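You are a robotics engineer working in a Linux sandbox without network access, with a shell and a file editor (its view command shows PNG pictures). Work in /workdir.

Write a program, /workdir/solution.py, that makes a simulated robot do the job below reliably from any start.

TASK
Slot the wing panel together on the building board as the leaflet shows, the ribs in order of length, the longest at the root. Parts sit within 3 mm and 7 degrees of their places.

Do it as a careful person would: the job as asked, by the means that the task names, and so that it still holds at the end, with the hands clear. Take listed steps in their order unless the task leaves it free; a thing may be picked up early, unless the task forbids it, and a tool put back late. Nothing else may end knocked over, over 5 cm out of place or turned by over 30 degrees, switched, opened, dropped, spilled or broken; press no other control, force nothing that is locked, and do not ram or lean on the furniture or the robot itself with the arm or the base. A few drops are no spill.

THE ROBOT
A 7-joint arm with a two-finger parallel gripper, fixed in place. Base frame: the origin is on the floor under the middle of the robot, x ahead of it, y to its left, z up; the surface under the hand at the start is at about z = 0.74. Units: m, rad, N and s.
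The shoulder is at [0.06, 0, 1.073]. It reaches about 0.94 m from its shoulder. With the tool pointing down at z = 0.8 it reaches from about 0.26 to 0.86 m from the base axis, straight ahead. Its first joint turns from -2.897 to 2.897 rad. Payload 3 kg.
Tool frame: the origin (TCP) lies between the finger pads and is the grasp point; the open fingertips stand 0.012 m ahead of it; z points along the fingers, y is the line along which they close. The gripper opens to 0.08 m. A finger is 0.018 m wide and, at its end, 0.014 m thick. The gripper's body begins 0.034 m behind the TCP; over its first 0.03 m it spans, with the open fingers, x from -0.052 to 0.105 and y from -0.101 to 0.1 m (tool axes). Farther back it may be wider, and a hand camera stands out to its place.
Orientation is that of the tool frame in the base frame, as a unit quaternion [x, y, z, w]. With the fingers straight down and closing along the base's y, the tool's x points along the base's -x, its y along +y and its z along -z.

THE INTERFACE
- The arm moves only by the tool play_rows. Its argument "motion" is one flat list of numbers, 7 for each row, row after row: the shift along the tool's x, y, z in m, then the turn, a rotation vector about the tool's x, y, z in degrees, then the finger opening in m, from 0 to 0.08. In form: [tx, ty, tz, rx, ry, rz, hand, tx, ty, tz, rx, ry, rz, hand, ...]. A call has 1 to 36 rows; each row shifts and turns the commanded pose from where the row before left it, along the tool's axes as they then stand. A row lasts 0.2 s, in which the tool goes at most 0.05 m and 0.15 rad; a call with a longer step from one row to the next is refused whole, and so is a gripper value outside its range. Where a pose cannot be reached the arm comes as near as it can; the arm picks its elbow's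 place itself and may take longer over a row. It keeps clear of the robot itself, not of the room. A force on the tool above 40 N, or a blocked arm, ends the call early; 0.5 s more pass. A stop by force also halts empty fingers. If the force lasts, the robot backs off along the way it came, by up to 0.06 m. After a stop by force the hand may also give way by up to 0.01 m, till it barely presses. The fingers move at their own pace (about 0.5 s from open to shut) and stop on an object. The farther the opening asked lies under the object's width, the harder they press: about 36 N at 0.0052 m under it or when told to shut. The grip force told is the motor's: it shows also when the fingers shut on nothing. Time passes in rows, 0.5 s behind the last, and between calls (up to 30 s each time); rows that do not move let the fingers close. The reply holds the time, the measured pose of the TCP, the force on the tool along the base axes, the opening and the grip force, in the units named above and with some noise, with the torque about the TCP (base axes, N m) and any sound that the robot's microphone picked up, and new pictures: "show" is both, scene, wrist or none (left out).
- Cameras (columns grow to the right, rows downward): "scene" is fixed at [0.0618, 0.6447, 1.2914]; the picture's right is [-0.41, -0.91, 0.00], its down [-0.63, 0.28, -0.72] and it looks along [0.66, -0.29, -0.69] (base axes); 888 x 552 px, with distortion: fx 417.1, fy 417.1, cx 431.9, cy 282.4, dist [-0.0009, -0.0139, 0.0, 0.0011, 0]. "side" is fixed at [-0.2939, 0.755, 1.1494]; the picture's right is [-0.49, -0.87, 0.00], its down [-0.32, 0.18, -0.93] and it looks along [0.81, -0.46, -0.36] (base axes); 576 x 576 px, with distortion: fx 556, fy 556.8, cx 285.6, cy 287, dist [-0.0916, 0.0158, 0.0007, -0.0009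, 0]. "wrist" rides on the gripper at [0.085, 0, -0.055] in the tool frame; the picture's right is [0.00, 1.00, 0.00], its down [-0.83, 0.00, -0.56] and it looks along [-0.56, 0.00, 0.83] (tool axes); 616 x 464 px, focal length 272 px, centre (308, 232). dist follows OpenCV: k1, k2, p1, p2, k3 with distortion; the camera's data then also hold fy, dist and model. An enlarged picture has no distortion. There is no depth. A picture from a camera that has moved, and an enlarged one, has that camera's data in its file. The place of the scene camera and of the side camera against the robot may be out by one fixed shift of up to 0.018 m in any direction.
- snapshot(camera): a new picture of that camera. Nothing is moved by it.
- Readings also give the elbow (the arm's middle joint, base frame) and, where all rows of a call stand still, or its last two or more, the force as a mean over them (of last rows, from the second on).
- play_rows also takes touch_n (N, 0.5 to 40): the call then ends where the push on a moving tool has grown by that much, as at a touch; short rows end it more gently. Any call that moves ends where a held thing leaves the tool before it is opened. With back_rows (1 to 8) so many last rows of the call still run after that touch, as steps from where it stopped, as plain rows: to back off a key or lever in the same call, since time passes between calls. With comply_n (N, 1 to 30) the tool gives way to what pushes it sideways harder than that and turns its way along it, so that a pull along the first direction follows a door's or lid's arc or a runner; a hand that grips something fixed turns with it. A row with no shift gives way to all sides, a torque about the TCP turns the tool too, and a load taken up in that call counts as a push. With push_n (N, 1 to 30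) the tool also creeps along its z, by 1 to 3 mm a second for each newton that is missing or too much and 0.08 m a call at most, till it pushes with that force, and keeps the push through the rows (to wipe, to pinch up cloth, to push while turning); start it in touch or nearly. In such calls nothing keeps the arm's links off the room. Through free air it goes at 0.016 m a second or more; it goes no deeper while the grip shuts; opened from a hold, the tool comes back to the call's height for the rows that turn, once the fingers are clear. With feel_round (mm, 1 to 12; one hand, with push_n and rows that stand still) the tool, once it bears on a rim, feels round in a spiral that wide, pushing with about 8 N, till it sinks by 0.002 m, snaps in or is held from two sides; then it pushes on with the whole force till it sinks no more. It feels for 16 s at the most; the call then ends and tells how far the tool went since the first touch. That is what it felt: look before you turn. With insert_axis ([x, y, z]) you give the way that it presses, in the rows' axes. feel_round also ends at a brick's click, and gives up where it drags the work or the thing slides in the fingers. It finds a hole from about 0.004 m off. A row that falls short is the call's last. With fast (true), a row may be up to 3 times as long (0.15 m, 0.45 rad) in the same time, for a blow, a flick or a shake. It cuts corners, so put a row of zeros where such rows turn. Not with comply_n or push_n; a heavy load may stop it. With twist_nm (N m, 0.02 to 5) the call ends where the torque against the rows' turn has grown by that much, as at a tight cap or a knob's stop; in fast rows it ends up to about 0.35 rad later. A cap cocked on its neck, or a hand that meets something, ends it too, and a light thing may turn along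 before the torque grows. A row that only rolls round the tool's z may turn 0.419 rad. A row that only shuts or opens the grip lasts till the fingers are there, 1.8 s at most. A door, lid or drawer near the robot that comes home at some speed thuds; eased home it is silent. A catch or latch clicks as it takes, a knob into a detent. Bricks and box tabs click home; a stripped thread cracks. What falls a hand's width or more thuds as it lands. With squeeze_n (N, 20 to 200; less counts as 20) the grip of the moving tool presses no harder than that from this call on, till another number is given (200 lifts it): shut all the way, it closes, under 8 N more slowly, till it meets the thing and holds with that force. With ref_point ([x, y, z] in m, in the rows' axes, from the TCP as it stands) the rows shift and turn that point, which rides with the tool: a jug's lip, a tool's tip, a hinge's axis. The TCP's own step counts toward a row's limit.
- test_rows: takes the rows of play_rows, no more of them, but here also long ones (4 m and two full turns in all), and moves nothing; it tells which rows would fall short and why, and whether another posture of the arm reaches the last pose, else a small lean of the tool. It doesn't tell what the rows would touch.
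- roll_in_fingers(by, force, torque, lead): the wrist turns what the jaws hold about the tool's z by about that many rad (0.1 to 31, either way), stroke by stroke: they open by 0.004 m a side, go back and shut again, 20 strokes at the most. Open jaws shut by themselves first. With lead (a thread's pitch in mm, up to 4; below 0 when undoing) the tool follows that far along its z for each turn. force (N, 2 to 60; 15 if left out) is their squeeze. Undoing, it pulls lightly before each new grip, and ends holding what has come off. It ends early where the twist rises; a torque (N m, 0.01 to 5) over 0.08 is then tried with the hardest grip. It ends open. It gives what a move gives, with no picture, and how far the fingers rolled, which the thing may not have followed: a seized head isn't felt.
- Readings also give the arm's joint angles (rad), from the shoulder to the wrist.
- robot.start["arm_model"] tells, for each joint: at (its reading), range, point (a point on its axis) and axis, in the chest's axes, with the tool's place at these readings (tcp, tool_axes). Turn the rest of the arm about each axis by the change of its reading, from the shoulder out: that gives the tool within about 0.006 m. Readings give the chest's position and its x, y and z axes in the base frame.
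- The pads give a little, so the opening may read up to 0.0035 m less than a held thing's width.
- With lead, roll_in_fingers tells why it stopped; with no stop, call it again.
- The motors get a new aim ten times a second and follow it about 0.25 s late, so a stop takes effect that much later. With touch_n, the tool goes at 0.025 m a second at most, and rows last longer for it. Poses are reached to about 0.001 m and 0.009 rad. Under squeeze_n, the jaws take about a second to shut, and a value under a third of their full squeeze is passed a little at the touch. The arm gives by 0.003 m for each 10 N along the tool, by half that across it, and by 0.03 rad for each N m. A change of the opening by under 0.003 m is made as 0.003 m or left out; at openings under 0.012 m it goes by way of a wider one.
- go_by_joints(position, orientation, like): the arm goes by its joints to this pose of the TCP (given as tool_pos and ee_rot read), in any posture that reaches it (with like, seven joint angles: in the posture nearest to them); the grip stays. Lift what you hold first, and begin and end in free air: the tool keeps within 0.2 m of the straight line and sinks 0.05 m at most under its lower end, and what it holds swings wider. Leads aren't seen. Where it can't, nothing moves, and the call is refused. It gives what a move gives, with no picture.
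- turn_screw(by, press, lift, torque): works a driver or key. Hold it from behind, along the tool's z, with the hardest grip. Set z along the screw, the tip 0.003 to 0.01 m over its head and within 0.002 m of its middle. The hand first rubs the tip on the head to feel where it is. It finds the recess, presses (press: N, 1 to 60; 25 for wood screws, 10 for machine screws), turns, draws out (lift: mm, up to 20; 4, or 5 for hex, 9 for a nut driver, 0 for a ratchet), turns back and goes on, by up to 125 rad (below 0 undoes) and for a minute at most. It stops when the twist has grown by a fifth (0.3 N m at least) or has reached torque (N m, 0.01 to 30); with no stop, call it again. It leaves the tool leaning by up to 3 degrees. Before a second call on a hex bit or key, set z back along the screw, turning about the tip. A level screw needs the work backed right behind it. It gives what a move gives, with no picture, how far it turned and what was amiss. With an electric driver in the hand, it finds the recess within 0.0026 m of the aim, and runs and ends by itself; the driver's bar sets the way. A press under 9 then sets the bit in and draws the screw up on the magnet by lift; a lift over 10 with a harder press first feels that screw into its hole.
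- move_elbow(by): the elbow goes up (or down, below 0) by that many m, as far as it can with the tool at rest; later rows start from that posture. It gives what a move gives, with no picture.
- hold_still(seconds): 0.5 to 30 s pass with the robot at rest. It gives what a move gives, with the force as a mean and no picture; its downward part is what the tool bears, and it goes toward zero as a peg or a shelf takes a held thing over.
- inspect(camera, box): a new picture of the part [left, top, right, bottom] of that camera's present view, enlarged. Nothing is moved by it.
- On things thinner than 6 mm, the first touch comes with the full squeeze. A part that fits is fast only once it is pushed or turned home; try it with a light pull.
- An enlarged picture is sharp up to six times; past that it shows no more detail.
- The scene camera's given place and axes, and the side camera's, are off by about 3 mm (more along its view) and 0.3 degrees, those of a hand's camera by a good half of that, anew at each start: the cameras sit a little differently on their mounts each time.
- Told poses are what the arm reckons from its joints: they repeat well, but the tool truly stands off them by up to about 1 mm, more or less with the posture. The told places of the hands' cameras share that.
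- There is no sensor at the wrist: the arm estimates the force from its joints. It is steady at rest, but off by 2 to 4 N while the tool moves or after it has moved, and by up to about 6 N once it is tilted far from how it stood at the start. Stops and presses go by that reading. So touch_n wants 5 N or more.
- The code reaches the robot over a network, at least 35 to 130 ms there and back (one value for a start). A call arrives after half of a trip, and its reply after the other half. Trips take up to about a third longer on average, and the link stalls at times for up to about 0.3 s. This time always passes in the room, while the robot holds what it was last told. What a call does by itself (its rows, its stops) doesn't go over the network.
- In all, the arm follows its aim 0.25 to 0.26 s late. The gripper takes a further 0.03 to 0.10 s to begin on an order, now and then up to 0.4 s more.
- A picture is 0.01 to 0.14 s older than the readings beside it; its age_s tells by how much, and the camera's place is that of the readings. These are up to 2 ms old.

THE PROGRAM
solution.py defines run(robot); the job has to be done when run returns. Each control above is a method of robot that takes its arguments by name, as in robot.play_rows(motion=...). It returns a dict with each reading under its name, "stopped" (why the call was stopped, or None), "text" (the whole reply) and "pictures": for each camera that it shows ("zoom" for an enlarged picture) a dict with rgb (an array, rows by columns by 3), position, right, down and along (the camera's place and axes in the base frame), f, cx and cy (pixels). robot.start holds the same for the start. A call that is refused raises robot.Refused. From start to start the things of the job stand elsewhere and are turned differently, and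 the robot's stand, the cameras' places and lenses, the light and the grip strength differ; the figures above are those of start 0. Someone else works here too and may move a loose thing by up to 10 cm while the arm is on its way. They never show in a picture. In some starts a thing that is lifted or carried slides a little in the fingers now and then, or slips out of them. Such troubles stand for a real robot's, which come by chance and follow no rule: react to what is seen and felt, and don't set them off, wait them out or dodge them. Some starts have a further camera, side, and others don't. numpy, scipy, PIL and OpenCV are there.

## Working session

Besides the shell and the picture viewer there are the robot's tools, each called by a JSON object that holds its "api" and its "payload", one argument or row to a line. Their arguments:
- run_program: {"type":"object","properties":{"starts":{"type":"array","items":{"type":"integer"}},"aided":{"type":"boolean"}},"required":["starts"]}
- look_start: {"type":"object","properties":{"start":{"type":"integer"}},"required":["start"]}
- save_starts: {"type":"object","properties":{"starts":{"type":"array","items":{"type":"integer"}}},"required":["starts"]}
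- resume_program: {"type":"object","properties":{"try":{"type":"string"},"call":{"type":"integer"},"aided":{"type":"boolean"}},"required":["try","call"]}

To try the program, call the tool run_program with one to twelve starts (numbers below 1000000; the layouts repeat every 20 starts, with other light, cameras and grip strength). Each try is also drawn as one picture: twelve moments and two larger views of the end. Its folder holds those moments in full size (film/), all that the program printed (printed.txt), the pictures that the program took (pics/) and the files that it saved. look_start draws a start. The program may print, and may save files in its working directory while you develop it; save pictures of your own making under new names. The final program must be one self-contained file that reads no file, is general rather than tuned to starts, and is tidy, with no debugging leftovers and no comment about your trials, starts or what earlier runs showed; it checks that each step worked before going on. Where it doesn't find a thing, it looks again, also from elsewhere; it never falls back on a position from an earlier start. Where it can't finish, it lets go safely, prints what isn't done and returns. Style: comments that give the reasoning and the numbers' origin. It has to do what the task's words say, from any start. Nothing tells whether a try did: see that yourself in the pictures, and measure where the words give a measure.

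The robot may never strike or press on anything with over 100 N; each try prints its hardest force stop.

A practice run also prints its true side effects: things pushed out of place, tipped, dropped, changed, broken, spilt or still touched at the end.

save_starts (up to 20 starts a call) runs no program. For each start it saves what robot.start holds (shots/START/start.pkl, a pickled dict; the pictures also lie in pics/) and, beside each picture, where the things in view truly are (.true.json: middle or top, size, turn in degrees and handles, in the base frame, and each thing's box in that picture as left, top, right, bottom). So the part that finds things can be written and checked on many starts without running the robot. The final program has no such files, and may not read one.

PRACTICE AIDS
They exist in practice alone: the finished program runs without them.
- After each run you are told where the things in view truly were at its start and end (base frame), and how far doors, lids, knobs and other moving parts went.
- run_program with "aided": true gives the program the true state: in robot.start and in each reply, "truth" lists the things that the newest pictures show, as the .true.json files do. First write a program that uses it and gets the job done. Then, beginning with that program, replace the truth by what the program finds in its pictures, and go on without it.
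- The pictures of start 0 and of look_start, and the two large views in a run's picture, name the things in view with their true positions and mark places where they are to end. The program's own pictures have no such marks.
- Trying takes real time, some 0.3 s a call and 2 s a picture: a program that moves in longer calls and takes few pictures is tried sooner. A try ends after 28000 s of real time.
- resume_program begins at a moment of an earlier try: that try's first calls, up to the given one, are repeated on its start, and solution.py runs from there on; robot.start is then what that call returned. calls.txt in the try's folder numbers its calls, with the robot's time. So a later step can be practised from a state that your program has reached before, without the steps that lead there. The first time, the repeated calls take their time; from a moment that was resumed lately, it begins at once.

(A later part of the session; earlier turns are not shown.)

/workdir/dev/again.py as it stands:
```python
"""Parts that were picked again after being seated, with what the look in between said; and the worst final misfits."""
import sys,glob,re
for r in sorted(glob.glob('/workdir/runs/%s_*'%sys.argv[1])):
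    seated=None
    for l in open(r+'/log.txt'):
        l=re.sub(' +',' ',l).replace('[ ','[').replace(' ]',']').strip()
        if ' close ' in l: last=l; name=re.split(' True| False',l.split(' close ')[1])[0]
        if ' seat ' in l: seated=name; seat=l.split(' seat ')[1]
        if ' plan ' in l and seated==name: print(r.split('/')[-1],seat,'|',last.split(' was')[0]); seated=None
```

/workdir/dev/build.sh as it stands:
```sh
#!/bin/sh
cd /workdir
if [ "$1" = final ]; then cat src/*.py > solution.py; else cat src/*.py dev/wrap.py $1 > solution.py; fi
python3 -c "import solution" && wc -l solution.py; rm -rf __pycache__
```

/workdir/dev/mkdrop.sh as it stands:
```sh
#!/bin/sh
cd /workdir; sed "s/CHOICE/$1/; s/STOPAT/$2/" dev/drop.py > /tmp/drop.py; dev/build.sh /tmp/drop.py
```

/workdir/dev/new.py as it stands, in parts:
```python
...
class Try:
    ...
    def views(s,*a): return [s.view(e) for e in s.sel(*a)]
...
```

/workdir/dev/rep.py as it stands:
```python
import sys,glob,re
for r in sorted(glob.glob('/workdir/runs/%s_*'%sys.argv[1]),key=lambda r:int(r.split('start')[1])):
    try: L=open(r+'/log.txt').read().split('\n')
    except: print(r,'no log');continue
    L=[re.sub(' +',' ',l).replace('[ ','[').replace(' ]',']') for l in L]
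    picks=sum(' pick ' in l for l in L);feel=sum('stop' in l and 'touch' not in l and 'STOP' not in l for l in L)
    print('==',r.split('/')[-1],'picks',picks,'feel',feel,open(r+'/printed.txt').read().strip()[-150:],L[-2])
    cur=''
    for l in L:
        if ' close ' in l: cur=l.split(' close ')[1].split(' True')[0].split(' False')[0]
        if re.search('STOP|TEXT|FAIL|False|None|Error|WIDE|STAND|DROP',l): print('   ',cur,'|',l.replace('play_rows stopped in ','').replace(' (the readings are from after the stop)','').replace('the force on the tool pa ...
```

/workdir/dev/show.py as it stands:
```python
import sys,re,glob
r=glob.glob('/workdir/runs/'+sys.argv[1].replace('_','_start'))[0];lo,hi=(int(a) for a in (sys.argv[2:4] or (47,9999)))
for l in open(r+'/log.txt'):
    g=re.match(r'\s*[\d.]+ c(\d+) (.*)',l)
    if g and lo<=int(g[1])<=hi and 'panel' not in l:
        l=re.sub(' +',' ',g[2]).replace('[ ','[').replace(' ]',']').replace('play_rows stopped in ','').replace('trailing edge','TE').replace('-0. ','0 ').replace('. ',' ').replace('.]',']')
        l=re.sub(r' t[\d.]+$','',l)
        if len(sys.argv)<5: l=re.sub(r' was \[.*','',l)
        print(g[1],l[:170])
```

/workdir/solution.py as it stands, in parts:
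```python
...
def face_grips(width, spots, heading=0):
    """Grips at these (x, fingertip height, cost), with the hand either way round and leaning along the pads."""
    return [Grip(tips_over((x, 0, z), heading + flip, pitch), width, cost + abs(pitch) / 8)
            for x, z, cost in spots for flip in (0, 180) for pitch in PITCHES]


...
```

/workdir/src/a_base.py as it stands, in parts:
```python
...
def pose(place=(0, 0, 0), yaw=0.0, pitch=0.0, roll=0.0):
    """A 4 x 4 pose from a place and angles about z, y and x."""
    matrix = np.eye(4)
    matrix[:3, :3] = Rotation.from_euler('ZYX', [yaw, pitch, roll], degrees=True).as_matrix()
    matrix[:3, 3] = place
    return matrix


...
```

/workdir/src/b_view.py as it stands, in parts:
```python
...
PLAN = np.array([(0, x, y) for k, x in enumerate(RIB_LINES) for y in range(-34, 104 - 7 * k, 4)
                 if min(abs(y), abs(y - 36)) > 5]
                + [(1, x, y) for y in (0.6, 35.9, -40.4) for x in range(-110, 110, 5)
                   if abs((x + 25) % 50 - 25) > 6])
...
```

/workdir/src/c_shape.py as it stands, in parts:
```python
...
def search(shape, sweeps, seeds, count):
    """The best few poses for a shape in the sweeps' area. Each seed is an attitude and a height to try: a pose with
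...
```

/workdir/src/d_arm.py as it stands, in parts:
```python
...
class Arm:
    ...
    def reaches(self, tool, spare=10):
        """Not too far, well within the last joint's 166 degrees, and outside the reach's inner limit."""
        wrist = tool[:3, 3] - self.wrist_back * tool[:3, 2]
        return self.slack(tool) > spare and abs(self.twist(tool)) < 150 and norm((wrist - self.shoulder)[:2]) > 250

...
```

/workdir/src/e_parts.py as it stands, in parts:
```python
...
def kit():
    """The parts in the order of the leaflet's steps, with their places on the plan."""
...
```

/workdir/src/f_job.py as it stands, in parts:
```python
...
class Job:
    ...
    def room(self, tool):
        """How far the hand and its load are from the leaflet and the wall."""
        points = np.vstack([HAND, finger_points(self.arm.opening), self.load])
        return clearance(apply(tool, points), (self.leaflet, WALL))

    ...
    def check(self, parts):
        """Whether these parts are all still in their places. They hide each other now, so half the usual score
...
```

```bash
        """Leads the lower edge of the shut fingers' side, which faces across, through these spots. If something is in
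        the way on the way down, it is noted as an obstacle."""
        arm = self.arm
        heading = min(bearing(across), bearing(-across), key=lambda turn: abs(arm.twist(tool_pose(spots[0], turn))))
        tools = [tool_pose(spot - 9 * across + (0, 0, TIP), heading) for spot in spots]
        arm.opening = 0
        if self.travel(raised(tools[0], 35)) and arm.go(raised(tools[0], 10), tools[0], step=8, touch_n=LIGHT):
            arm.go(*tools[1:], step=1.5, touch_n=FIRM)
            arm.go(shifted(arm.tool, -6 * across + (0, 0, 1)), step=2)
        else:
            self.fixtures.append(Box(-9, 9, -FINGER, FINGER, TIP, TIP + 30, arm.tool))
        self.lift()

    def push(self, part, heading, length):
        """Pushes the part low down by the edge that is hindmost on this way, if the fingers have a free lane. Shut,
        they are 30 broad and 18 deep, and they come down 5 behind the part."""
        way = direction(heading)
        points = apply(part.at, part.shape.points)
        back = points[points @ way < (points @ way).min() + 2]
        rear = pose((*back.mean(0)[:2], max(back[:, 2].min(), TABLE) + 1), heading)
        breadth = int(np.ptp(back @ rear[:3, 1]) / 2) + 13
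        fences = [self.leaflet, BOARD, *self.obstacles(part)]
        for aside in sorted(range(-breadth, breadth + 1, 4), key=abs):
            lane = rear @ pose((0, aside, 0))
            if clearance(Box(-23, length + 3.5, -15, 15, 0, 20, lane).skin(7), fences) > 0.5:
                self.shove(*apply(lane, [(-5, 0, 0), (length, 0, 0)]), across=way)
                part.at, part.dropped = shifted(part.at, length * way), True
                return True
        return False

    def stand_up(self, part):
        """Lays a flat plate on the board with its lower edge jutting out, and presses that edge down beside the
        board. The plate swings up and is left leaning there, steeply enough to be gripped by its faces. (The hand
        is too wide to simply turn it upright this near the table.)"""
        shape = part.shape
        jut = min(0.47 * shape.box.high[2] - 2, 8.5)  # short of its balance, and of the board's thickness
        for edge in EDGES:
            goals = [edge @ pose((x - way * shape.middle[0], -jut, 1.5), 90 - 90 * way, 0, -90 * way)
                     for x in (0, 12, -12, 25, -25, 55, -55, 100, -100) for way in (1, -1)]
            outwards = -15 * edge[:3, 1]  # the fingers need room there
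            goals = [goal for goal in self.free(part, goals, 2) if self.free(part, [shifted(goal, outwards)], 12)]
            if self.bring(part, goals):
                at = inv(edge) @ part.at
                if not part.dropped and abs(at[1, 3] + jut) < 3:
                    # Down on the outer 2 mm, then on down to the mat, leaving room for twice the plate's thickness.
                    path = [(2 - jut, 6), (2 - jut, 1.5), (-6.5, -3), (-6.5, TABLE + 1), (-5.5, TABLE + 1)]
                    x = apply(at, shape.middle / 2)[0]
                    self.shove(*apply(edge, [(x, y, z) for y, z in path]), across=edge[:3, 1])
                    part.at = edge @ pose((at[0, 3], -6, TABLE), roll=-25) @ pose(yaw=0 if at[0, 0] > 0 else 180)
                return True
        return False

    def steepen(self, part):
        """Pushes the foot of a plate that leans by up to 70 degrees part of the way towards what it leans on."""
        lean = part.at[:3, 2] * part.shape.box.high[2]
        return part.at[2, 2] > 0.35 and any(self.push(part, bearing(lean), share * norm(lean[:2]))
                                            for share in (0.55, 0.4, 0.25))

    def prop_up(self, part):
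        """Leans a fallen servo against an edge of the board, as far upright as the hand can turn it in one go."""
        for slant in (25, 35, 45):
            # Its lower edge stands on the mat, and its side, 6.5 from its middle, just clears the board's rim.
            foot = pose((0, TABLE * np.tan(np.radians(slant)) - 0.5, TABLE), roll=-slant) @ pose((0, -6.5, 0))
            goals = [edge @ pose((x, 0, 0)) @ foot @ pose(yaw=yaw)
                     for edge in EDGES for x in (25, -25, 75, -75, 160, -160) for yaw in (0, 180)]
            if part.at[2, 2] < np.cos(np.radians(slant + 10)) and self.bring(part, self.free(part, goals, 8)):
                return True
        return False

    def topple(self, part):
        """Tips a strip that stands on its narrow side, by a push above its middle from the roomier side."""
        across = direction(bearing(part.at[:3, 0]) + 90)
        obstacles = self.obstacles(part)
        way = max((across, -across), key=lambda way: clearance(part.middle - 25 * way, obstacles))
        self.shove(*(part.middle + (0, 0, 2) + reach * way for reach in (-12, 8)), across=way)
        part.dropped = True
        return True

    def set_aside(self, part):
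        """One step towards having the part upright on the open mat."""
        if self.park(part):
            return True
        if part.at[2, 2] > 0.8:  # upright enough: it is room that is lacking
            return False
        if part.kind == 'strip':
            return self.topple(part)
        if part.kind == 'servo':
            return self.prop_up(part) or self.park(part, (90, -90))
        if abs(part.at[2, 1]) > 0.99:  # flat within 8 degrees
            return self.stand_up(part)
        return self.steepen(part) or self.park(part, (90, -90))

    def grippable(self, part, at):
        obstacles = self.obstacles(part)
        picks = ((self.tool_for(at, grip), grip) for grip in part.grips)
        return any(tool is not None and self.awkwardness(tool, grip, obstacles) < np.inf for tool, grip in picks)

    def draw_out(self, part):
        """Pushes a part that has no room for the fingers beside it to where it has, by the shortest free way."""
        fences = [self.leaflet, BOARD, *self.obstacles(part)]
        points = apply(part.at, part.shape.points)
        room = min(clearance(points, fences), 2) - 1  # it may slide along what it touches already
        for length, turn in product((25, 45, 80, 120, 160, 200), (0, 180, 90, 270)):
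            heading = bearing(part.at[:3, 0]) + turn
            by = length * direction(heading)
            if (all(clearance(points + share * by, fences) > room for share in (0.3, 0.6, 1))
                    and MAT.distance(part.middle + by) < 0 and self.grippable(part, shifted(part.at, 0.8 * by))
                    and self.push(part, heading, length)):
                return True
        return False

    def jostle(self, part):
        """A short push towards the roomiest side that has a free lane, to change how a hemmed-in part lies."""
        obstacles = self.obstacles(part)
        aims = {heading: part.middle + 25 * direction(heading) for heading in range(0, 360, 45)}
        headings = sorted(aims, key=lambda heading: -clearance(aims[heading], obstacles))
        return any(self.push(part, heading, 18) for heading in headings if MAT.distance(aims[heading]) < 0)

    def clear_away(self, part, points, margin, kinds=()):
        """Sets aside the other part that is nearest to the points, if within the margin: a loose one, or a placed
        one of these kinds."""
        near = [(clearance(points, other.obstacles()), other) for other in self.others(part)
                if not other.placed or other.kind in kinds]
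        for distance, other in sorted(near, key=lambda pair: pair[0]):
            if distance < margin and self.find(other) and self.set_aside(other):
                other.placed = False
                self.find(other)
                return True
        return False

    def make_room(self, part):
        """If the part can be gripped, this clears the board's far edge for turning it upright. Otherwise it frees
        the part itself; for a servo that has fallen into a bay, a rib may come out again."""
        points = apply(part.at, part.shape.points)
        in_panel = PANEL.distance(part.middle) < 0
        far_edge = lattice(range(-130, 230, 10), [BOARD.high[1] + 15], [0])
        if self.grippable(part, part.at) and self.clear_away(part, far_edge, 22):
            return True
        if self.clear_away(part, points, 30, ('rib',) if part.kind == 'servo' and in_panel else ()):
            return True
        return self.draw_out(part) or self.jostle(part)

    # Building

    def slot_in(self, part):
        """Clears the part's place if something lies on it, and otherwise tries to put the part there."""
        return self.clear_away(part, apply(part.target, part.shape.points), 3) or self.bring(part, part.goals, True)

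    def fit_in(self, part):
        """Looks and acts in turn till the part is seen in its place. Righting a fallen part can take half a dozen
        steps, so there are enough for several falls; after seven, a fit that is just within the task's limits does."""
        for step in range(24):
            if not self.find(part):
                raise Unfinished(f'the {part.name} was not found')
            part.placed = part.seated(part.at, SNUG if step < 7 else TOLERATED)
            if part.placed:
                return
            # Parts of earlier steps that had to come out go back in first, once this one is out of their way.
            taken_out = [other for other in self.parts[:self.parts.index(part)] if not other.placed]
            if taken_out and PANEL.distance(part.middle) > 10:
                for other in taken_out:
                    self.fit_in(other)
            elif not ((not taken_out and self.slot_in(part)) or self.set_aside(part) or self.make_room(part)):
                raise Unfinished(f'the {part.name} cannot be gripped where it lies')
        raise Unfinished(f'the {part.name} does not go into its place')

    def check(self, parts):
        """Whether these parts are all still in their places. They hide each other now, so half the usual score
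        does. The spars hardly show any more, but the ribs that lock into them vouch for them."""
        views = self.look(PANEL)
        for part in parts:
            score, at = fit(part.shape, views, part.at)
            if part.kind != 'spar' and not (score > 0.4 and part.seated(at, TOLERATED)):
                _, at = self.look_closely(part)
                part.placed = at is not None and part.seated(at, TOLERATED)
        return all(part.placed for part in parts)

    def build(self):
        self.find_board()
        self.calibrate()
        self.find_leaflet()
        self.survey()
        # The last two strips lock the ribs in, so the panel is checked before them as well as at the end.
        for parts in (self.parts[:-2], self.parts):
            for _ in range(3):
                for part in parts:
                    if not part.placed:
                        self.fit_in(part)
                if self.check(parts):
                    break
            else:
                raise Unfinished('the parts do not stay in their places')

    def let_go(self):
        """Sets down whatever the fingers hold, and lifts the hand clear."""
        arm = self.arm
        if arm.opening == 0 and arm.width > 1:
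            self.lower(raised(arm.tool, -150), LIGHT)
            arm.grip(min(arm.width + 6, 80))
        self.lift()


def run(robot):
    job = Job(robot)
    try:
        job.build()
    except Exception as reason:  # whatever ends the job early, nothing may be left in the hand
        job.let_go()
        print(f'Stopped: {reason}. Not in place:', ', '.join(part.name for part in job.parts if not part.placed))
E
cat > dev/astdiff.py <<'E'
"""Which functions differ between two source folders, docstrings aside."""
import ast,glob,sys,difflib
def load(d):
    t=ast.parse(''.join(open(f).read() for f in sorted(glob.glob(d+'/*.py'))))
    for n in ast.walk(t):
        if isinstance(n,(ast.FunctionDef,ast.ClassDef,ast.Module)) and ast.get_docstring(n) is not None: n.body=n.body[1:] or [ast.Pass()]
    out={}
    for n in t.body:
        for m in (n.body if isinstance(n,ast.ClassDef) else [n]):
            s=ast.unparse(m); out[(n.name+'.' if n is not m else '')+(m.name if hasattr(m,'name') else s.split('=')[0].strip()[:25])]=s
    return out
a,b=load(sys.argv[1]),load(sys.argv[2])
print('gone',[k for k in a if k not in b]);print('new',[k for k in b if k not in a]);print('changed',[k for k in a if k in b and a[k]!=b[k]])
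E
python3 dev/astdiff.py dev/src_before_tidy src; dev/build.sh final; awk 'length>120{print FILENAME": "FNR": "length}' src/*.py; python3 -m pyflakes solution.py 2>&1 | head
```

```text
gone ['inv', 'norm', 'Part.misfit']
new ['from numpy.linalg import ', 'MAT_COLOUR', 'Sweep.moved_to', 'ALONG', 'make_strip', 'make_spar', 'make_rib', 'make_servo', 'LEAFLET_LEAN', 'LIGHT, MEDIUM, FIRM', 'Job.still_there', 'Job.carry']
changed ['unit', 'white_level', 'Shape.__init__', 'rib_shape', 'edge_offsets', 'refine', 'agreement', 'search', 'attitudes', 'Part.__init__', 'Part.right_way_up', 'Part.seated', 'kit', 'sightings', 'standing', 'tumbled', 'Job.__init__', 'Job.travel', 'Job.viewpoints', 'Job.find_leaflet', 'Job.survey', 'Job.around', 'Job.look_closely', 'Job.look_widely', 'Job.searches', 'Job.finger_gap', 'Job.awkwardness', 'Job.pick', 'Job.seat', 'Job.move', 'Job.shove', 'Job.push', 'Job.stand_up', 'Job.topple', 'Job.make_room', 'Job.slot_in', 'Job.fit_in', 'Job.check', 'Job.let_go', 'run']
1665 solution.py
src/f_job.py: 102: 122
python3.13: No module named pyflakes
```

```bash
cd /workdir && python3 - <<'E'
from dev.ed import sub
sub('d', "joint's 166 degrees", "joint's 164 degrees each way")
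sub('f', '''                if shown and self.arm.reaches(tool, 25) and self.room(tool) > 30 and eye[1] < 300:  # not over the leaflet
''', '''                before_leaflet = eye[1] < 300  # from farther back, it would be in the way
                if shown and before_leaflet and self.arm.reaches(tool, 25) and self.room(tool) > 30:
''')
sub('f', '''                if self.check(parts):
                    break
''', '''                if self.check(parts):
                    break
                for strip in self.parts[-2:]:  # counted as loose, they are lifted off a rib that has to be reseated
                    strip.placed = False
''')
E
awk 'length>120{print FILENAME": "FNR": "length}' src/*.py
cat > /tmp/eq.py <<'E'
import sys,glob,pickle,numpy as np
from dev.new import *
import dev.new as new
old={}; exec(compile(''.join(open(f).read() for f in sorted(glob.glob('/workdir/dev/src_before_tidy/*.py'))),'old','exec'),old)
print('PLAN',len(PLAN))
A,B=kit(),old['kit']()
print(all(np.allclose(a.target,b.target) and np.allclose(a.shape.points,b.shape.points) and np.allclose(a.shape.telling,b.shape.telling) and len(a.grips)==len(b.grips) and all(np.allclose(g.at,h.at) and g.cost==h.cost and g.width==h.width for g,h in zip(a.grips,b.grips)) and len(a.rolls)==len(b.rolls) for a,b in zip(A,B)))
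T=Try('027_51');V=T.views('look_closely',280,284)
for ns,p in ((vars(new),A[10]),(old,B[10])):
    sw=[ns['Sweep'](v,pose((122,246,0),-93),(14,14),p.shape.radius) for v in V]
    f=ns['tumbled'](p,sw,np.arange(0,360,30))+ns['standing'](p,sw,np.arange(0,360,10))
    print(len(f),sum(x[0] for x in f),n6(max(f,key=lambda x:x[0])[1]))
E
python3 /tmp/eq.py 2>&1 | tail -5 || true; grep -h " cal " runs/027_*/log.txt | sed 's/  */ /g' | awk '{print $4}' | sort | uniq -c; grep -h " cal " runs/027_start4[2-5]/log.txt | sed 's/  */ /g; s/\[[^]]*\]//g'
```

```text
PLAN 266
True
15 11.289146396674179 [122.9 246.4  -9.4 -93.5  -0.1  -0.1]
15 11.289146396674179 [122.9 246.4  -9.4 -93.5  -0.1  -0.1]
     10 1
      4 7
      6 8
 4.0 c2 cal 1  266   t0.1
 30.6 c18 cal 8  1743   t0.6
 4.1 c2 cal 1  263   t0.0
 25.5 c16 cal 7  1462   t0.6
 3.9 c2 cal 1  266   t0.0
 30.4 c18 cal 8  1720   t0.5
 3.9 c2 cal 1  252   t0.0
 30.6 c18 cal 8  1619   t0.6
```

```bash
cd /workdir && dev/build.sh
```

```text
1752 solution.py
```

{"api": "run_program", "payload": {
  "starts": [46,47,48,55,56,57,58,59,60,61]
}}

```text
start 46: the program ran to its end; ended at 901 s after 429 calls; force stops 0; side effects: none; picture: runs/029_start46/film.png
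truly, at the start (base frame, m): main spar middle [0.259, 0.622, 0.757], turned 45.0 degrees; low spar middle [0.282, 0.599, 0.755], turned 45.0 degrees; trailing edge middle [0.36, 0.521, 0.752], turned 45.0 degrees; leading edge middle [0.332, 0.549, 0.753], turned 45.0 degrees; carbon spar middle [0.306, 0.575, 0.751], turned 45.0 degrees; wing rib middle [0.684, 0.076, 0.759], turned 45.0 degrees; wing rib middle [0.791, 0.211, 0.759], turned 45.0 degrees; wing rib middle [0.622, 0.127, 0.759], turned 45.0 degrees; wing rib middle [0.814, 0.178, 0.759], turned 45.0 degrees; wing rib middle [0.702, 0.038, 0.759], turned 45.0 degrees; wing rib middle [0.643, 0.092, 0.759], turned 45.0 degrees; wing rib middle [0.75, 0.227, 0.759], turned 45.0 degrees; wing servo middle [0.491, 0.551, 0.755], turned 163.0 degrees; wing servo middle [0.899, 0.178, 0.755], turned 10.0 degrees; battery deck middle [0.207, 0.674, 0.748], turned -45.0 degrees; orange propeller middle [0.081, 0.626, 0.747], turned -45.0 degrees
truly, at the end (base frame, m): main spar middle [0.451, 0.289, 0.759], turned 135.0 degrees; low spar middle [0.477, 0.314, 0.757], turned 135.0 degrees; trailing edge middle [0.521, 0.359, 0.754], turned 127.0 degrees; leading edge middle [0.425, 0.262, 0.759], turned 135.0 degrees; carbon spar middle [0.451, 0.289, 0.774], turned 135.0 degrees; wing rib middle [0.369, 0.419, 0.763], turned 45.0 degrees; wing rib middle [0.402, 0.381, 0.763], turned 46.0 degrees; wing rib middle [0.435, 0.343, 0.763], turned 45.0 degrees; wing rib middle [0.468, 0.306, 0.763], turned 45.0 degrees; wing rib middle [0.501, 0.268, 0.763], turned 45.0 degrees; wing rib middle [0.534, 0.23, 0.763], turned 45.0 degrees; wing rib middle [0.567, 0.192, 0.763], turned 45.0 degrees; wing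 servo middle [0.516, 0.248, 0.766], turned -45.0 degrees; wing servo middle [0.41, 0.354, 0.766], turned -45.0 degrees; battery deck middle [0.207, 0.674, 0.748], turned -45.0 degrees; white propeller middle [0.114, 0.658, 0.747], turned -45.0 degrees

start 47: the program ran to its end; ended at 784 s after 369 calls; force stops 0; side effects: none; picture: runs/029_start47/film.png
truly, at the start (base frame, m): main spar middle [0.228, 0.668, 0.755], turned 48.0 degrees; low spar middle [0.282, 0.67, 0.755], turned 45.0 degrees; trailing edge middle [0.36, 0.592, 0.752], turned 45.0 degrees; leading edge middle [0.343, 0.619, 0.753], turned 45.0 degrees; carbon spar middle [0.306, 0.646, 0.751], turned 45.0 degrees; wing rib middle [0.684, 0.147, 0.759], turned 45.0 degrees; wing rib middle [0.791, 0.282, 0.759], turned 45.0 degrees; wing rib middle [0.622, 0.198, 0.759], turned 45.0 degrees; wing rib middle [0.814, 0.249, 0.759], turned 45.0 degrees; wing rib middle [0.702, 0.108, 0.759], turned 45.0 degrees; wing rib middle [0.643, 0.162, 0.759], turned 45.0 degrees; wing rib middle [0.75, 0.298, 0.759], turned 45.0 degrees; wing servo middle [0.558, 0.488, 0.755], turned -50.0 degrees; wing servo middle [0.634, 0.434, 0.755], turned 74.0 degrees
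truly, at the end (base frame, m): main spar middle [0.452, 0.359, 0.759], turned 135.0 degrees; low spar middle [0.477, 0.385, 0.757], turned 135.0 degrees; trailing edge middle [0.521, 0.429, 0.754], turned 127.0 degrees; leading edge middle [0.426, 0.334, 0.759], turned 135.0 degrees; carbon spar middle [0.451, 0.36, 0.774], turned 135.0 degrees; wing rib middle [0.37, 0.49, 0.763], turned 45.0 degrees; wing rib middle [0.403, 0.452, 0.763], turned 45.0 degrees; wing rib middle [0.436, 0.414, 0.763], turned 45.0 degrees; wing rib middle [0.469, 0.377, 0.763], turned 45.0 degrees; wing rib middle [0.501, 0.339, 0.763], turned 45.0 degrees; wing rib middle [0.534, 0.301, 0.763], turned 45.0 degrees; wing rib middle [0.567, 0.263, 0.763], turned 45.0 degrees; wing servo middle [0.411, 0.425, 0.766], turned -45.0 degrees; wing servo middle [0.518, 0.319, 0.766], turned -45.0 degrees; wing leaflet middle [0.715, 0.609, 0.873], turned -41.0 degrees

start 48: the program ran to its end; ended at 781 s after 374 calls; force stops 0; side effects: none; picture: runs/029_start48/film.png
truly, at the start (base frame, m): main spar middle [0.259, 0.693, 0.757], turned 45.0 degrees; low spar middle [0.282, 0.67, 0.755], turned 45.0 degrees; trailing edge middle [0.389, 0.616, 0.752], turned 43.0 degrees; leading edge middle [0.332, 0.62, 0.753], turned 45.0 degrees; carbon spar middle [0.306, 0.646, 0.751], turned 45.0 degrees; wing rib middle [0.684, 0.147, 0.759], turned 45.0 degrees; wing rib middle [0.791, 0.282, 0.759], turned 45.0 degrees; wing rib middle [0.622, 0.198, 0.759], turned 45.0 degrees; wing rib middle [0.814, 0.249, 0.759], turned 45.0 degrees; wing rib middle [0.702, 0.108, 0.759], turned 45.0 degrees; wing rib middle [0.643, 0.162, 0.759], turned 45.0 degrees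; wing rib middle [0.75, 0.298, 0.759], turned 45.0 degrees; wing servo middle [0.69, 0.338, 0.755], turned -108.0 degrees; wing servo middle [0.667, 0.42, 0.755], turned 91.0 degrees
truly, at the end (base frame, m): main spar middle [0.451, 0.359, 0.759], turned 135.0 degrees; low spar middle [0.477, 0.385, 0.757], turned 135.0 degrees; trailing edge middle [0.521, 0.429, 0.754], turned 127.0 degrees; leading edge middle [0.425, 0.334, 0.759], turned 135.0 degrees; carbon spar middle [0.451, 0.36, 0.774], turned 135.0 degrees; wing rib middle [0.369, 0.49, 0.763], turned 45.0 degrees; wing rib middle [0.402, 0.452, 0.763], turned 46.0 degrees; wing rib middle [0.435, 0.414, 0.763], turned 45.0 degrees; wing rib middle [0.468, 0.376, 0.763], turned 45.0 degrees; wing rib middle [0.501, 0.338, 0.763], turned 45.0 degrees; wing rib middle [0.534, 0.301, 0.763], turned 45.0 degrees; wing rib middle [0.567, 0.263, 0.763], turned 45.0 degrees; wing servo middle [0.411, 0.425, 0.766], turned -45.0 degrees; wing servo middle [0.517, 0.319, 0.766], turned -45.0 degrees; wing leaflet middle [0.747, 0.592, 0.873], turned -39.0 degrees

start 55: the program ran to its end; ended at 807 s after 375 calls; force stops 0; side effects: none; picture: runs/029_start55/film.png
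truly, at the start (base frame, m): main spar middle [0.188, 0.693, 0.757], turned 45.0 degrees; low spar middle [0.211, 0.67, 0.755], turned 45.0 degrees; trailing edge middle [0.281, 0.59, 0.752], turned 45.0 degrees; leading edge middle [0.261, 0.62, 0.753], turned 45.0 degrees; carbon spar middle [0.232, 0.639, 0.751], turned 43.0 degrees; wing rib middle [0.613, 0.147, 0.759], turned 45.0 degrees; wing rib middle [0.72, 0.282, 0.759], turned 45.0 degrees; wing rib middle [0.549, 0.178, 0.759], turned 49.0 degrees; wing rib middle [0.744, 0.249, 0.759], turned 45.0 degrees; wing rib middle [0.632, 0.108, 0.759], turned 45.0 degrees; wing rib middle [0.573, 0.162, 0.759], turned 45.0 degrees; wing rib middle [0.68, 0.298, 0.759], turned 45.0 degrees; wing servo middle [0.514, 0.521, 0.755], turned 172.0 degrees; wing servo middle [0.645, 0.069, 0.755], turned 124.0 degrees
truly, at the end (base frame, m): main spar middle [0.38, 0.359, 0.759], turned 135.0 degrees; low spar middle [0.406, 0.385, 0.757], turned 135.0 degrees; trailing edge middle [0.45, 0.43, 0.754], turned 127.0 degrees; leading edge middle [0.354, 0.333, 0.759], turned 135.0 degrees; carbon spar middle [0.381, 0.359, 0.774], turned 135.0 degrees; wing rib middle [0.298, 0.49, 0.763], turned 45.0 degrees; wing rib middle [0.331, 0.452, 0.763], turned 46.0 degrees; wing rib middle [0.364, 0.414, 0.763], turned 45.0 degrees; wing rib middle [0.397, 0.376, 0.763], turned 45.0 degrees; wing rib middle [0.429, 0.338, 0.763], turned 45.0 degrees; wing rib middle [0.462, 0.3, 0.763], turned 44.0 degrees; wing rib middle [0.495, 0.262, 0.763], turned 45.0 degrees; wing servo middle [0.446, 0.319, 0.766], turned -46.0 degrees; wing servo middle [0.34, 0.425, 0.766], turned -45.0 degrees; wing leaflet middle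 [0.67, 0.582, 0.873], turned -49.0 degrees

start 56: the program ran to its end; ended at 760 s after 373 calls; force stops 0; side effects: none; picture: runs/029_start56/film.png
truly, at the start (base frame, m): main spar middle [0.188, 0.622, 0.757], turned 45.0 degrees; low spar middle [0.245, 0.621, 0.755], turned 45.0 degrees; trailing edge middle [0.29, 0.526, 0.752], turned 42.0 degrees; leading edge middle [0.261, 0.549, 0.753], turned 45.0 degrees; carbon spar middle [0.235, 0.575, 0.751], turned 45.0 degrees; wing rib middle [0.613, 0.076, 0.759], turned 45.0 degrees; wing rib middle [0.72, 0.211, 0.759], turned 45.0 degrees; wing rib middle [0.552, 0.127, 0.759], turned 45.0 degrees; wing rib middle [0.744, 0.178, 0.759], turned 45.0 degrees; wing rib middle [0.632, 0.038, 0.759], turned 45.0 degrees; wing rib middle [0.573, 0.092, 0.759], turned 45.0 degrees; wing rib middle [0.68, 0.227, 0.759], turned 45.0 degrees; wing servo middle [0.556, 0.392, 0.755], turned -59.0 degrees; wing servo middle [0.536, 0.46, 0.755], turned -66.0 degrees
truly, at the end (base frame, m): main spar middle [0.38, 0.289, 0.759], turned 135.0 degrees; low spar middle [0.406, 0.314, 0.757], turned 135.0 degrees; trailing edge middle [0.451, 0.358, 0.754], turned 127.0 degrees; leading edge middle [0.355, 0.263, 0.759], turned 135.0 degrees; carbon spar middle [0.38, 0.289, 0.774], turned 135.0 degrees; wing rib middle [0.299, 0.419, 0.763], turned 45.0 degrees; wing rib middle [0.332, 0.381, 0.763], turned 45.0 degrees; wing rib middle [0.365, 0.344, 0.763], turned 44.0 degrees; wing rib middle [0.398, 0.306, 0.763], turned 45.0 degrees; wing rib middle [0.431, 0.268, 0.763], turned 45.0 degrees; wing rib middle [0.463, 0.23, 0.763], turned 45.0 degrees; wing rib middle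 [0.496, 0.192, 0.763], turned 45.0 degrees; wing servo middle [0.341, 0.355, 0.766], turned -45.0 degrees; wing servo middle [0.446, 0.249, 0.766], turned -45.0 degrees; wing leaflet middle [0.682, 0.545, 0.873], turned -48.0 degrees

start 57: the program ran to its end; ended at 805 s after 377 calls; force stops 0; side effects: none; picture: runs/029_start57/film.png
truly, at the start (base frame, m): main spar middle [0.223, 0.658, 0.757], turned 45.0 degrees; low spar middle [0.25, 0.624, 0.755], turned 45.0 degrees; trailing edge middle [0.306, 0.533, 0.752], turned 49.0 degrees; leading edge middle [0.296, 0.585, 0.753], turned 45.0 degrees; carbon spar middle [0.271, 0.61, 0.751], turned 45.0 degrees; wing rib middle [0.649, 0.111, 0.759], turned 45.0 degrees; wing rib middle [0.756, 0.247, 0.759], turned 45.0 degrees; wing rib middle [0.587, 0.163, 0.759], turned 45.0 degrees; wing rib middle [0.779, 0.213, 0.759], turned 45.0 degrees; wing rib middle [0.667, 0.073, 0.759], turned 45.0 degrees; wing rib middle [0.608, 0.127, 0.759], turned 45.0 degrees; wing rib middle [0.715, 0.263, 0.759], turned 45.0 degrees; wing servo middle [0.529, 0.469, 0.755], turned -125.0 degrees; wing servo middle [0.833, 0.19, 0.755], turned -60.0 degrees
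truly, at the end (base frame, m): main spar middle [0.416, 0.324, 0.759], turned 135.0 degrees; low spar middle [0.441, 0.35, 0.757], turned 135.0 degrees; trailing edge middle [0.486, 0.393, 0.754], turned 127.0 degrees; leading edge middle [0.389, 0.298, 0.759], turned 135.0 degrees; carbon spar middle [0.416, 0.324, 0.774], turned 135.0 degrees; wing rib middle [0.333, 0.454, 0.763], turned 45.0 degrees; wing rib middle [0.366, 0.416, 0.763], turned 46.0 degrees; wing rib middle [0.399, 0.379, 0.763], turned 44.0 degrees; wing rib middle [0.432, 0.341, 0.763], turned 45.0 degrees; wing rib middle [0.465, 0.303, 0.763], turned 46.0 degrees; wing rib middle [0.498, 0.265, 0.763], turned 44.0 degrees; wing rib middle [0.531, 0.227, 0.763], turned 45.0 degrees; wing servo middle [0.481, 0.283, 0.766], turned -45.0 degrees; wing servo middle [0.375, 0.39, 0.766], turned -45.0 degrees; wing leaflet middle [0.666, 0.571, 0.873], turned -45.0 degrees

start 58: the program ran to its end; ended at 778 s after 368 calls; force stops 0; side effects: none; picture: runs/029_start58/film.png
truly, at the start (base frame, m): main spar middle [0.297, 0.643, 0.757], turned 45.0 degrees; low spar middle [0.282, 0.599, 0.755], turned 45.0 degrees; trailing edge middle [0.333, 0.499, 0.752], turned 46.0 degrees; leading edge middle [0.332, 0.549, 0.753], turned 45.0 degrees; carbon spar middle [0.31, 0.572, 0.751], turned 48.0 degrees; wing rib middle [0.684, 0.076, 0.759], turned 45.0 degrees; wing rib middle [0.791, 0.211, 0.759], turned 45.0 degrees; wing rib middle [0.624, 0.105, 0.759], turned 44.0 degrees; wing rib middle [0.814, 0.178, 0.759], turned 45.0 degrees; wing rib middle [0.702, 0.038, 0.759], turned 45.0 degrees; wing rib middle [0.643, 0.092, 0.759], turned 45.0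 degrees; wing rib middle [0.75, 0.227, 0.759], turned 45.0 degrees; wing servo middle [0.539, 0.443, 0.755], turned 157.0 degrees; wing servo middle [0.631, 0.395, 0.755], turned -174.0 degrees
truly, at the end (base frame, m): main spar middle [0.451, 0.289, 0.759], turned 135.0 degrees; low spar middle [0.477, 0.314, 0.757], turned 135.0 degrees; trailing edge middle [0.521, 0.359, 0.754], turned 127.0 degrees; leading edge middle [0.425, 0.262, 0.759], turned 135.0 degrees; carbon spar middle [0.452, 0.288, 0.774], turned 135.0 degrees; wing rib middle [0.37, 0.419, 0.763], turned 45.0 degrees; wing rib middle [0.402, 0.381, 0.763], turned 45.0 degrees; wing rib middle [0.435, 0.344, 0.763], turned 44.0 degrees; wing rib middle [0.468, 0.306, 0.763], turned 45.0 degrees; wing rib middle [0.501, 0.268, 0.763], turned 45.0 degrees; wing rib middle [0.534, 0.23, 0.763], turned 45.0 degrees; wing rib middle [0.567, 0.192, 0.763], turned 45.0 degrees; wing servo middle [0.41, 0.354, 0.766], turned -45.0 degrees; wing servo middle [0.517, 0.248, 0.766], turned -45.0 degrees; wing leaflet middle [0.724, 0.528, 0.873], turned -49.0 degrees

start 59: the program ran to its end; ended at 779 s after 370 calls; force stops 0; side effects: none; picture: runs/029_start59/film.png
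truly, at the start (base frame, m): main spar middle [0.17, 0.757, 0.754], turned 48.0 degrees; low spar middle [0.176, 0.705, 0.755], turned 45.0 degrees; trailing edge middle [0.228, 0.595, 0.752], turned 41.0 degrees; leading edge middle [0.226, 0.655, 0.753], turned 45.0 degrees; carbon spar middle [0.2, 0.681, 0.751], turned 45.0 degrees; wing rib middle [0.578, 0.182, 0.759], turned 45.0 degrees; wing rib middle [0.685, 0.317, 0.759], turned 45.0 degrees; wing rib middle [0.523, 0.211, 0.759], turned 45.0 degrees; wing rib middle [0.708, 0.284, 0.759], turned 45.0 degrees; wing rib middle [0.596, 0.144, 0.759], turned 45.0 degrees; wing rib middle [0.537, 0.198, 0.759], turned 45.0 degrees; wing rib middle [0.644, 0.333, 0.759], turned 45.0 degrees; wing servo middle [0.435, 0.585, 0.755], turned 107.0 degrees; wing servo middle [0.526, 0.504, 0.755], turned 18.0 degrees; wing leaflet middle [0.652, 0.639, 0.873], turned -48.0 degrees
truly, at the end (base frame, m): main spar middle [0.345, 0.395, 0.759], turned 135.0 degrees; low spar middle [0.371, 0.42, 0.757], turned 135.0 degrees; trailing edge middle [0.414, 0.464, 0.754], turned 127.0 degrees; leading edge middle [0.318, 0.369, 0.759], turned 135.0 degrees; carbon spar middle [0.344, 0.395, 0.774], turned 135.0 degrees; wing rib middle [0.263, 0.525, 0.763], turned 44.0 degrees; wing rib middle [0.296, 0.487, 0.763], turned 45.0 degrees; wing rib middle [0.329, 0.449, 0.763], turned 44.0 degrees; wing rib middle [0.361, 0.412, 0.763], turned 45.0 degrees; wing rib middle [0.395, 0.373, 0.763], turned 45.0 degrees; wing rib middle [0.427, 0.336, 0.763], turned 45.0 degrees; wing rib middle [0.46, 0.298, 0.763], turned 45.0 degrees; wing servo middle [0.304, 0.46, 0.766], turned -45.0 degrees; wing servo middle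 [0.41, 0.355, 0.766], turned -45.0 degrees; wing leaflet middle [0.652, 0.639, 0.873], turned -48.0 degrees

start 60: the program ran to its end; ended at 784 s after 377 calls; force stops 0; side effects: none; picture: runs/029_start60/film.png
truly, at the start (base frame, m): main spar middle [0.223, 0.581, 0.757], turned 47.0 degrees; low spar middle [0.247, 0.564, 0.755], turned 45.0 degrees; trailing edge middle [0.354, 0.503, 0.752], turned 43.0 degrees; leading edge middle [0.304, 0.515, 0.753], turned 44.0 degrees; carbon spar middle [0.271, 0.54, 0.751], turned 45.0 degrees; wing rib middle [0.649, 0.04, 0.759], turned 45.0 degrees; wing rib middle [0.756, 0.176, 0.759], turned 45.0 degrees; wing rib middle [0.587, 0.092, 0.759], turned 45.0 degrees; wing rib middle [0.779, 0.143, 0.759], turned 45.0 degrees; wing rib middle [0.667, 0.002, 0.759], turned 45.0 degrees; wing rib middle [0.608, 0.056, 0.759], turned 45.0 degrees; wing rib middle [0.715, 0.192, 0.759], turned 45.0 degrees; wing servo middle [0.472, 0.501, 0.755], turned 45.0 degrees; wing servo middle [0.606, 0.303, 0.755], turned 104.0 degrees
truly, at the end (base frame, m): main spar middle [0.416, 0.253, 0.759], turned 135.0 degrees; low spar middle [0.441, 0.278, 0.757], turned 135.0 degrees; trailing edge middle [0.485, 0.323, 0.754], turned 127.0 degrees; leading edge middle [0.39, 0.227, 0.759], turned 135.0 degrees; carbon spar middle [0.416, 0.253, 0.774], turned 135.0 degrees; wing rib middle [0.334, 0.383, 0.763], turned 45.0 degrees; wing rib middle [0.367, 0.345, 0.763], turned 45.0 degrees; wing rib middle [0.4, 0.307, 0.763], turned 45.0 degrees; wing rib middle [0.432, 0.27, 0.763], turned 45.0 degrees; wing rib middle [0.465, 0.232, 0.763], turned 45.0 degrees; wing rib middle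 [0.498, 0.194, 0.763], turned 45.0 degrees; wing rib middle [0.531, 0.156, 0.763], turned 45.0 degrees; wing servo middle [0.481, 0.212, 0.766], turned -45.0 degrees; wing servo middle [0.375, 0.319, 0.766], turned -45.0 degrees; wing leaflet middle [0.71, 0.467, 0.873], turned -47.0 degrees

start 61: the program ran to its end; ended at 775 s after 368 calls; force stops 0; side effects: none; picture: runs/029_start61/film.png
truly, at the start (base frame, m): main spar middle [0.294, 0.658, 0.757], turned 45.0 degrees; low spar middle [0.32, 0.624, 0.755], turned 45.0 degrees; trailing edge middle [0.395, 0.556, 0.752], turned 45.0 degrees; leading edge middle [0.343, 0.553, 0.753], turned 43.0 degrees; carbon spar middle [0.342, 0.61, 0.751], turned 45.0 degrees; wing rib middle [0.719, 0.111, 0.759], turned 45.0 degrees; wing rib middle [0.826, 0.247, 0.759], turned 45.0 degrees; wing rib middle [0.647, 0.139, 0.759], turned 43.0 degrees; wing rib middle [0.85, 0.213, 0.759], turned 45.0 degrees; wing rib middle [0.738, 0.073, 0.759], turned 45.0 degrees; wing rib middle [0.679, 0.127, 0.759], turned 45.0 degrees; wing rib middle [0.786, 0.263, 0.759], turned 45.0 degrees; wing servo middle [0.647, 0.442, 0.755], turned 88.0 degrees; wing servo middle [0.524, 0.56, 0.755], turned -30.0 degrees; white propeller middle [0.052, 0.596, 0.747], turned -45.0 degrees; orange propeller middle [0.084, 0.629, 0.747], turned -45.0 degrees
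truly, at the end (base frame, m): main spar middle [0.486, 0.324, 0.759], turned 135.0 degrees; low spar middle [0.512, 0.35, 0.757], turned 135.0 degrees; trailing edge middle [0.556, 0.394, 0.754], turned 127.0 degrees; leading edge middle [0.46, 0.298, 0.759], turned 135.0 degrees; carbon spar middle [0.486, 0.324, 0.774], turned 135.0 degrees; wing rib middle [0.404, 0.455, 0.763], turned 45.0 degrees; wing rib middle [0.437, 0.417, 0.763], turned 45.0 degrees; wing rib middle [0.47, 0.379, 0.763], turned 45.0 degrees; wing rib middle [0.503, 0.341, 0.763], turned 45.0 degrees; wing rib middle [0.536, 0.303, 0.763], turned 45.0 degrees; wing rib middle [0.569, 0.265, 0.763], turned 45.0 degrees; wing rib middle [0.602, 0.228, 0.763], turned 45.0 degrees; wing servo middle [0.446, 0.39, 0.766], turned -45.0 degrees; wing servo middle [0.552, 0.284, 0.766], turned -46.0 degrees; wing leaflet middle [0.764, 0.601, 0.873], turned -43.0 degrees
```

```bash
cd /workdir && python3 dev/rep.py 029 | cut -c1-170; python3 dev/again.py 029; ls runs/029_start46; cp -r src dev/src_run029
```

```text
== 029_start46 picks 16 feel 0   901.2 c429 END cpu 87
    servo 1 |  570.2 c274 plan None t0.1
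    servo 1 |  592.0 c287 STAND park servo 1 True
    servo 1 |  621.2 c296 plan None t0.1
    servo 1 |  621.2 c296 plan None t0.4
    servo 1 |  621.2 c296 STAND park servo 1 False
    servo 1 |  625.9 c299 TEXT out of reach, approached as far as the arm can: row 3 (row 3: joint 6 at its end (1 is at the shoulder); short by 0.007 m and 0.0 rad)
    servo 1 |  627.2 c300 TEXT out of reach, approached as far as the arm can: row 2 (row 2: joint 6 at its end (1 is at the shoulder); short by 0.004 m and 0.0 rad)
    servo 1 |  628.2 c300 PICKFAIL [1.8 -113.5 -3.9 177.1 -0.2 -92.5] w47.8 [0.3 1.2 23.1]
    servo 1 |  630.8 c302 STAND prop_up servo 1 True
    servo 1 |  643.0 c308 plan None t0.1
    servo 1 |  643.0 c308 plan None t0.4
    servo 1 |  643.0 c308 STAND park servo 1 False
    servo 1 |  673.6 c321 STAND prop_up servo 1 True
== 029_start47 picks 14 feel 3   784.0 c369 END cpu 66
== 029_start48 picks 14 feel 2   780.8 c374 END cpu 67
== 029_start55 picks 14 feel 1   806.6 c375 END cpu 69
== 029_start56 picks 14 feel 0   760.1 c373 END cpu 65
== 029_start57 picks 14 feel 0   805.2 c377 END cpu 66
== 029_start58 picks 14 feel 0   778.0 c368 END cpu 64
== 029_start59 picks 14 feel 0   779.2 c370 END cpu 66
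== 029_start60 picks 14 feel 1   784.3 c377 END cpu 66
== 029_start61 picks 14 feel 0   774.6 c368 END cpu 62
calls.txt
film
film.png
log.json
log.txt
pics
printed.txt
solution.py
states.pkl
```

```bash
cd /workdir && python3 dev/show.py 029_46 270 345 | grep -v "None\|False" | cut -c1-135; python3 dev/show.py 027_42 270 290 | grep -v "None\|False" | cut -c1-135; grep -h "joint [0-9] at\|out of reach" runs/02[0-9]_*/log.txt | sed 's/.*(row [0-9]*: //' | cut -c1-40 | sort | uniq -c
```

```text
274 close servo 1 True 120 [394.7 239.5 -9.8 145.2 0 -0.8] 120
274  plan [0 4.5 27.5 -90 -22 0] 28 [0 -120 -10 180 0 0]
279  pick [395.4 240.1 -10.7 144.8 0 -1] w29.1 [-0.1 0.3 0.6]
287 STAND park servo 1 True
296 close servo 1 True 112 [2.1 -114.2 -3.6 177.1 0.1 -92.8] 112
296 close servo 1 True 112 [2.1 -114.2 -3.6 177.1 0.1 -92.8] 112
296  plan [0 -10.3 14.8 -90 70 0] 42 [-160 -70.6 -7.3 0 0 -25]
299  TEXT out of reach, approached as far as the arm can: row 3 (row 3: joint 6 at its end (1 is at the shoulder); short by 0.007 m and
300  TEXT out of reach, approached as far as the arm can: row 2 (row 2: joint 6 at its end (1 is at the shoulder); short by 0.004 m and
300  PICKFAIL [1.8 -113.5 -3.9 177.1 -0.2 -92.5] w47.8 [0.3 1.2 23.1]
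302 STAND prop_up servo 1 True
308 close servo 1 True 111 [1.8 -114.1 -3.8 177 0.3 -92.4] 111
308  plan [0 -10.3 14.8 -90 70 0] 42 [-160 -70.6 -7.3 0 0 -25]
312  pick [2 -113.4 -4 177 -0.2 -92] w41.1 [0 0.4 0.1]
321 STAND prop_up servo 1 True
327 close servo 1 True 120 [-160.4 -72.7 -9.4 0 0 0.9] 120 96 96
327  plan [-3.1 0 26.9 180 15 0] 13 [-75 18 1 90 0 0]
332  pick [-160.6 -72.7 -9.8 -0.4 0 0.7] w12.2 [-0.3 0.2 0.2]
337  seat [0.2 -0.2 -0.4] [2.8 0.3 2.3]
273 close servo 1 True 104 [408.7 269 -10.2 -151.7 -0.3 -0.4] 104
273  plan [4.5 0 19.4 0 40 0] 13 [-140 -120 -10 180 0 0]
277  pick [408.2 268.8 -10.2 -152.3 -0.3 -0.3] w12.7 [-0.4 -0.1 0.1]
285 STAND park servo 1 True
290 close servo 1 True 116 [-140.6 -119.6 -9 -179.7 0 -0] 116
290  plan [0 0 25 0 0 0] 13 [-75 18 1 90 0 0]
      3 joint 3, 6 at its end (1 is at the shoul
      2 joint 6 at its end (1 is at the shoulder
      1 the arm is stretched; short by 0.003 m a
      5 the arm is stretched; short by 0.005 m a
     14 the arm is stretched; short by 0.006 m a
     11 the arm is stretched; short by 0.007 m a
      1 the arm is stretched; short by 0.011 m a
     22 the arm is stretched; short by 0.013 m a
      3 the arm is stretched; short by 0.014 m a
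      3 the arm is stretched; short by 0.015 m a
      2 the arm is stretched; short by 0.016 m a
      1 the arm is stretched; short by 0.017 m a
      6 the arm would meet the robot's body; sho
```

```bash
cd /workdir && python3 - <<'E'
import glob,re
for r in sorted(glob.glob('runs/01[34]_*')+glob.glob('runs/02[5-9]_*')):
    try: L=[re.sub(' +',' ',l).replace('[ ','[').replace(' ]',']').strip() for l in open(r+'/log.txt')]
    except: continue
    for i,l in enumerate(L):
        if re.search(r' plan .*\] 28 \[',l):
            rest=L[i+1:]; p=next((x for x in rest if 'pick' in x or 'PICKF' in x),''); k=next((j for j,x in enumerate(rest) if ' close ' in x),None)
            if k is None: continue
            print(r[5:].replace('start',''),l.split('plan')[1].split(' t')[0],re.search(r'w[\d.]+',p)[0],'DROP' if any('DROP' in x or 'held thing' in x for x in rest[:k]) else '','->',re.search(r'\[.*?\]|None',rest[k])[0])
E
sed -n '280,288p' runs/029_start46/calls.txt | cut -c1-150
```

```text
014_37  [-0. -0. 30. 90. -0.] 28 [75. 18. 1. 90.] w28.9  -> [75.5 17.5 0.7 90.6 -0. 0.7]
014_38  [-0. -1.5 31.1 90. -8.] 28 [75. 18. 1. 90.] w29.1  -> [75.5 17.5 1.1 90.7 -0.3 0.5]
025_7  [-0. -7.7 28. 90. -40. -0.] 28 [25. -70.6 -7.3 0. 0. -25.] w28.6  -> [24.4 -70.9 -7.5 0.5 0.6 -31.3]
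026_2  [0. 4.5 27.5 -90. -22. 0.] 28 [140. -120. -10. -90. -0. 0.] w34.1  -> [-124.2 -20.8 5.7 1.1 -0.2 52.7]
026_2  [0. 4.5 27.5 -90. -22. 0.] 28 [140. -120. -10. -90. -0. 0.] w34.1  -> [-125.7 -7.7 6.5 0.1 0.1 90.7]
026_6  [0. 4.5 27.5 -90. -22. 0.] 28 [0. -120. -10. 180. -0. 0.] w29.0  -> [-0.5 -117.9 -9.5 -179.5 -0. -0.4]
026_8  [-0. -7.7 28. 90. -40. -0.] 28 [25. -70.6 -7.3 0. -0. -25.] w28.7  -> [23.9 -72.7 -9.4 -1.1 -0. 0.6]
026_8  [0. 7.7 33. -90. -40. -0.] 28 [25. -70.6 -7.3 180. 0. 25.] w0.0  -> [150.4 126.8 6.2 13.3 0.2 89.8]
029_46  [0. 4.5 27.5 -90. -22. 0.] 28 [0. -120. -10. 180. -0. 0.] w29.1  -> [2.1 -114.2 -3.6 177.1 0.1 -92.8]
280 579.5 s play_rows
281 583.5 s play_rows
282 584.2 s play_rows
283 586.8 s play_rows
284 588.5 s play_rows
285 589.2 s play_rows
286 590.6 s play_rows
287 592.0 s play_rows
288 595.6 s play_rows
```

```bash
cd /workdir && python3 - <<'E'
from dev.ed import sub
sub('e', '''    grips = face_grips(13, [(0, 13, 0)]) + face_grips(28, [(0, 13, 2), (0, 18, 6)], 90)
''', '''    grips = face_grips(13, [(0, 13, 0)])
    grips += face_grips(30, [(1, 13, 2), (1, 18, 6)], 90)  # from the case's one end to the horn's tip
''')
E
dev/build.sh final && cat > dev/names.py <<'E'
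"""Undefined globals, unused names and attributes that nothing defines."""
import ast,builtins,symtable,re
src=open('/workdir/solution.py').read();top=symtable.symtable(src,'s','exec')
defined={s.get_name() for s in top.get_symbols() if s.is_assigned() or s.is_imported() or s.is_namespace()}
def walk(t):
    for s in t.get_symbols():
        n=s.get_name()
        if s.is_global() and s.is_referenced() and n not in defined and not hasattr(builtins,n): print('undefined',n,t.get_name())
    for c in t.get_children(): walk(c)
walk(top)
tree=ast.parse(src)
for f in ast.walk(tree):
    if isinstance(f,ast.FunctionDef):
        loads={n.id for n in ast.walk(f) if isinstance(n,ast.Name) and isinstance(n.ctx,ast.Load)}
        for n in {n.id for n in ast.walk(f) if isinstance(n,ast.Name) and isinstance(n.ctx,ast.Store)}|{a.arg for a in f.args.args}:
            if n not in loads and n not in('_','self'): print('unused local',n,f.name)
attrs={n.attr for n in ast.walk(tree) if isinstance(n,ast.Attribute) and isinstance(n.ctx,ast.Load)}
names={n.id for n in ast.walk(tree) if isinstance(n,ast.Name) and isinstance(n.ctx,ast.Load)}
made={n.attr for n in ast.walk(tree) if isinstance(n,ast.Attribute) and isinstance(n.ctx,ast.Store)}|{f.name for f in ast.walk(tree) if isinstance(f,ast.FunctionDef)}
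print('never used',[n for n in made|defined if n not in attrs|names and n not in('run','__init__')])
print('unknown attrs',{n.attr for n in ast.walk(tree) if isinstance(n,ast.Attribute) and isinstance(n.value,ast.Name) and n.value.id in('self','arm','part','grip','view','shape','job','other','sweep') and n.attr not in made})
E
python3 dev/names.py; dev/mkdrop.sh "n < 1 and (name[:3] in ('bro', 'tra', 'car') or 'servo 2' in name or rng.random() < 0.2)" "none"
```

```text
1669 solution.py
unused local edges add_plate
never used []
unknown attrs {'CELL'}
1787 solution.py
```

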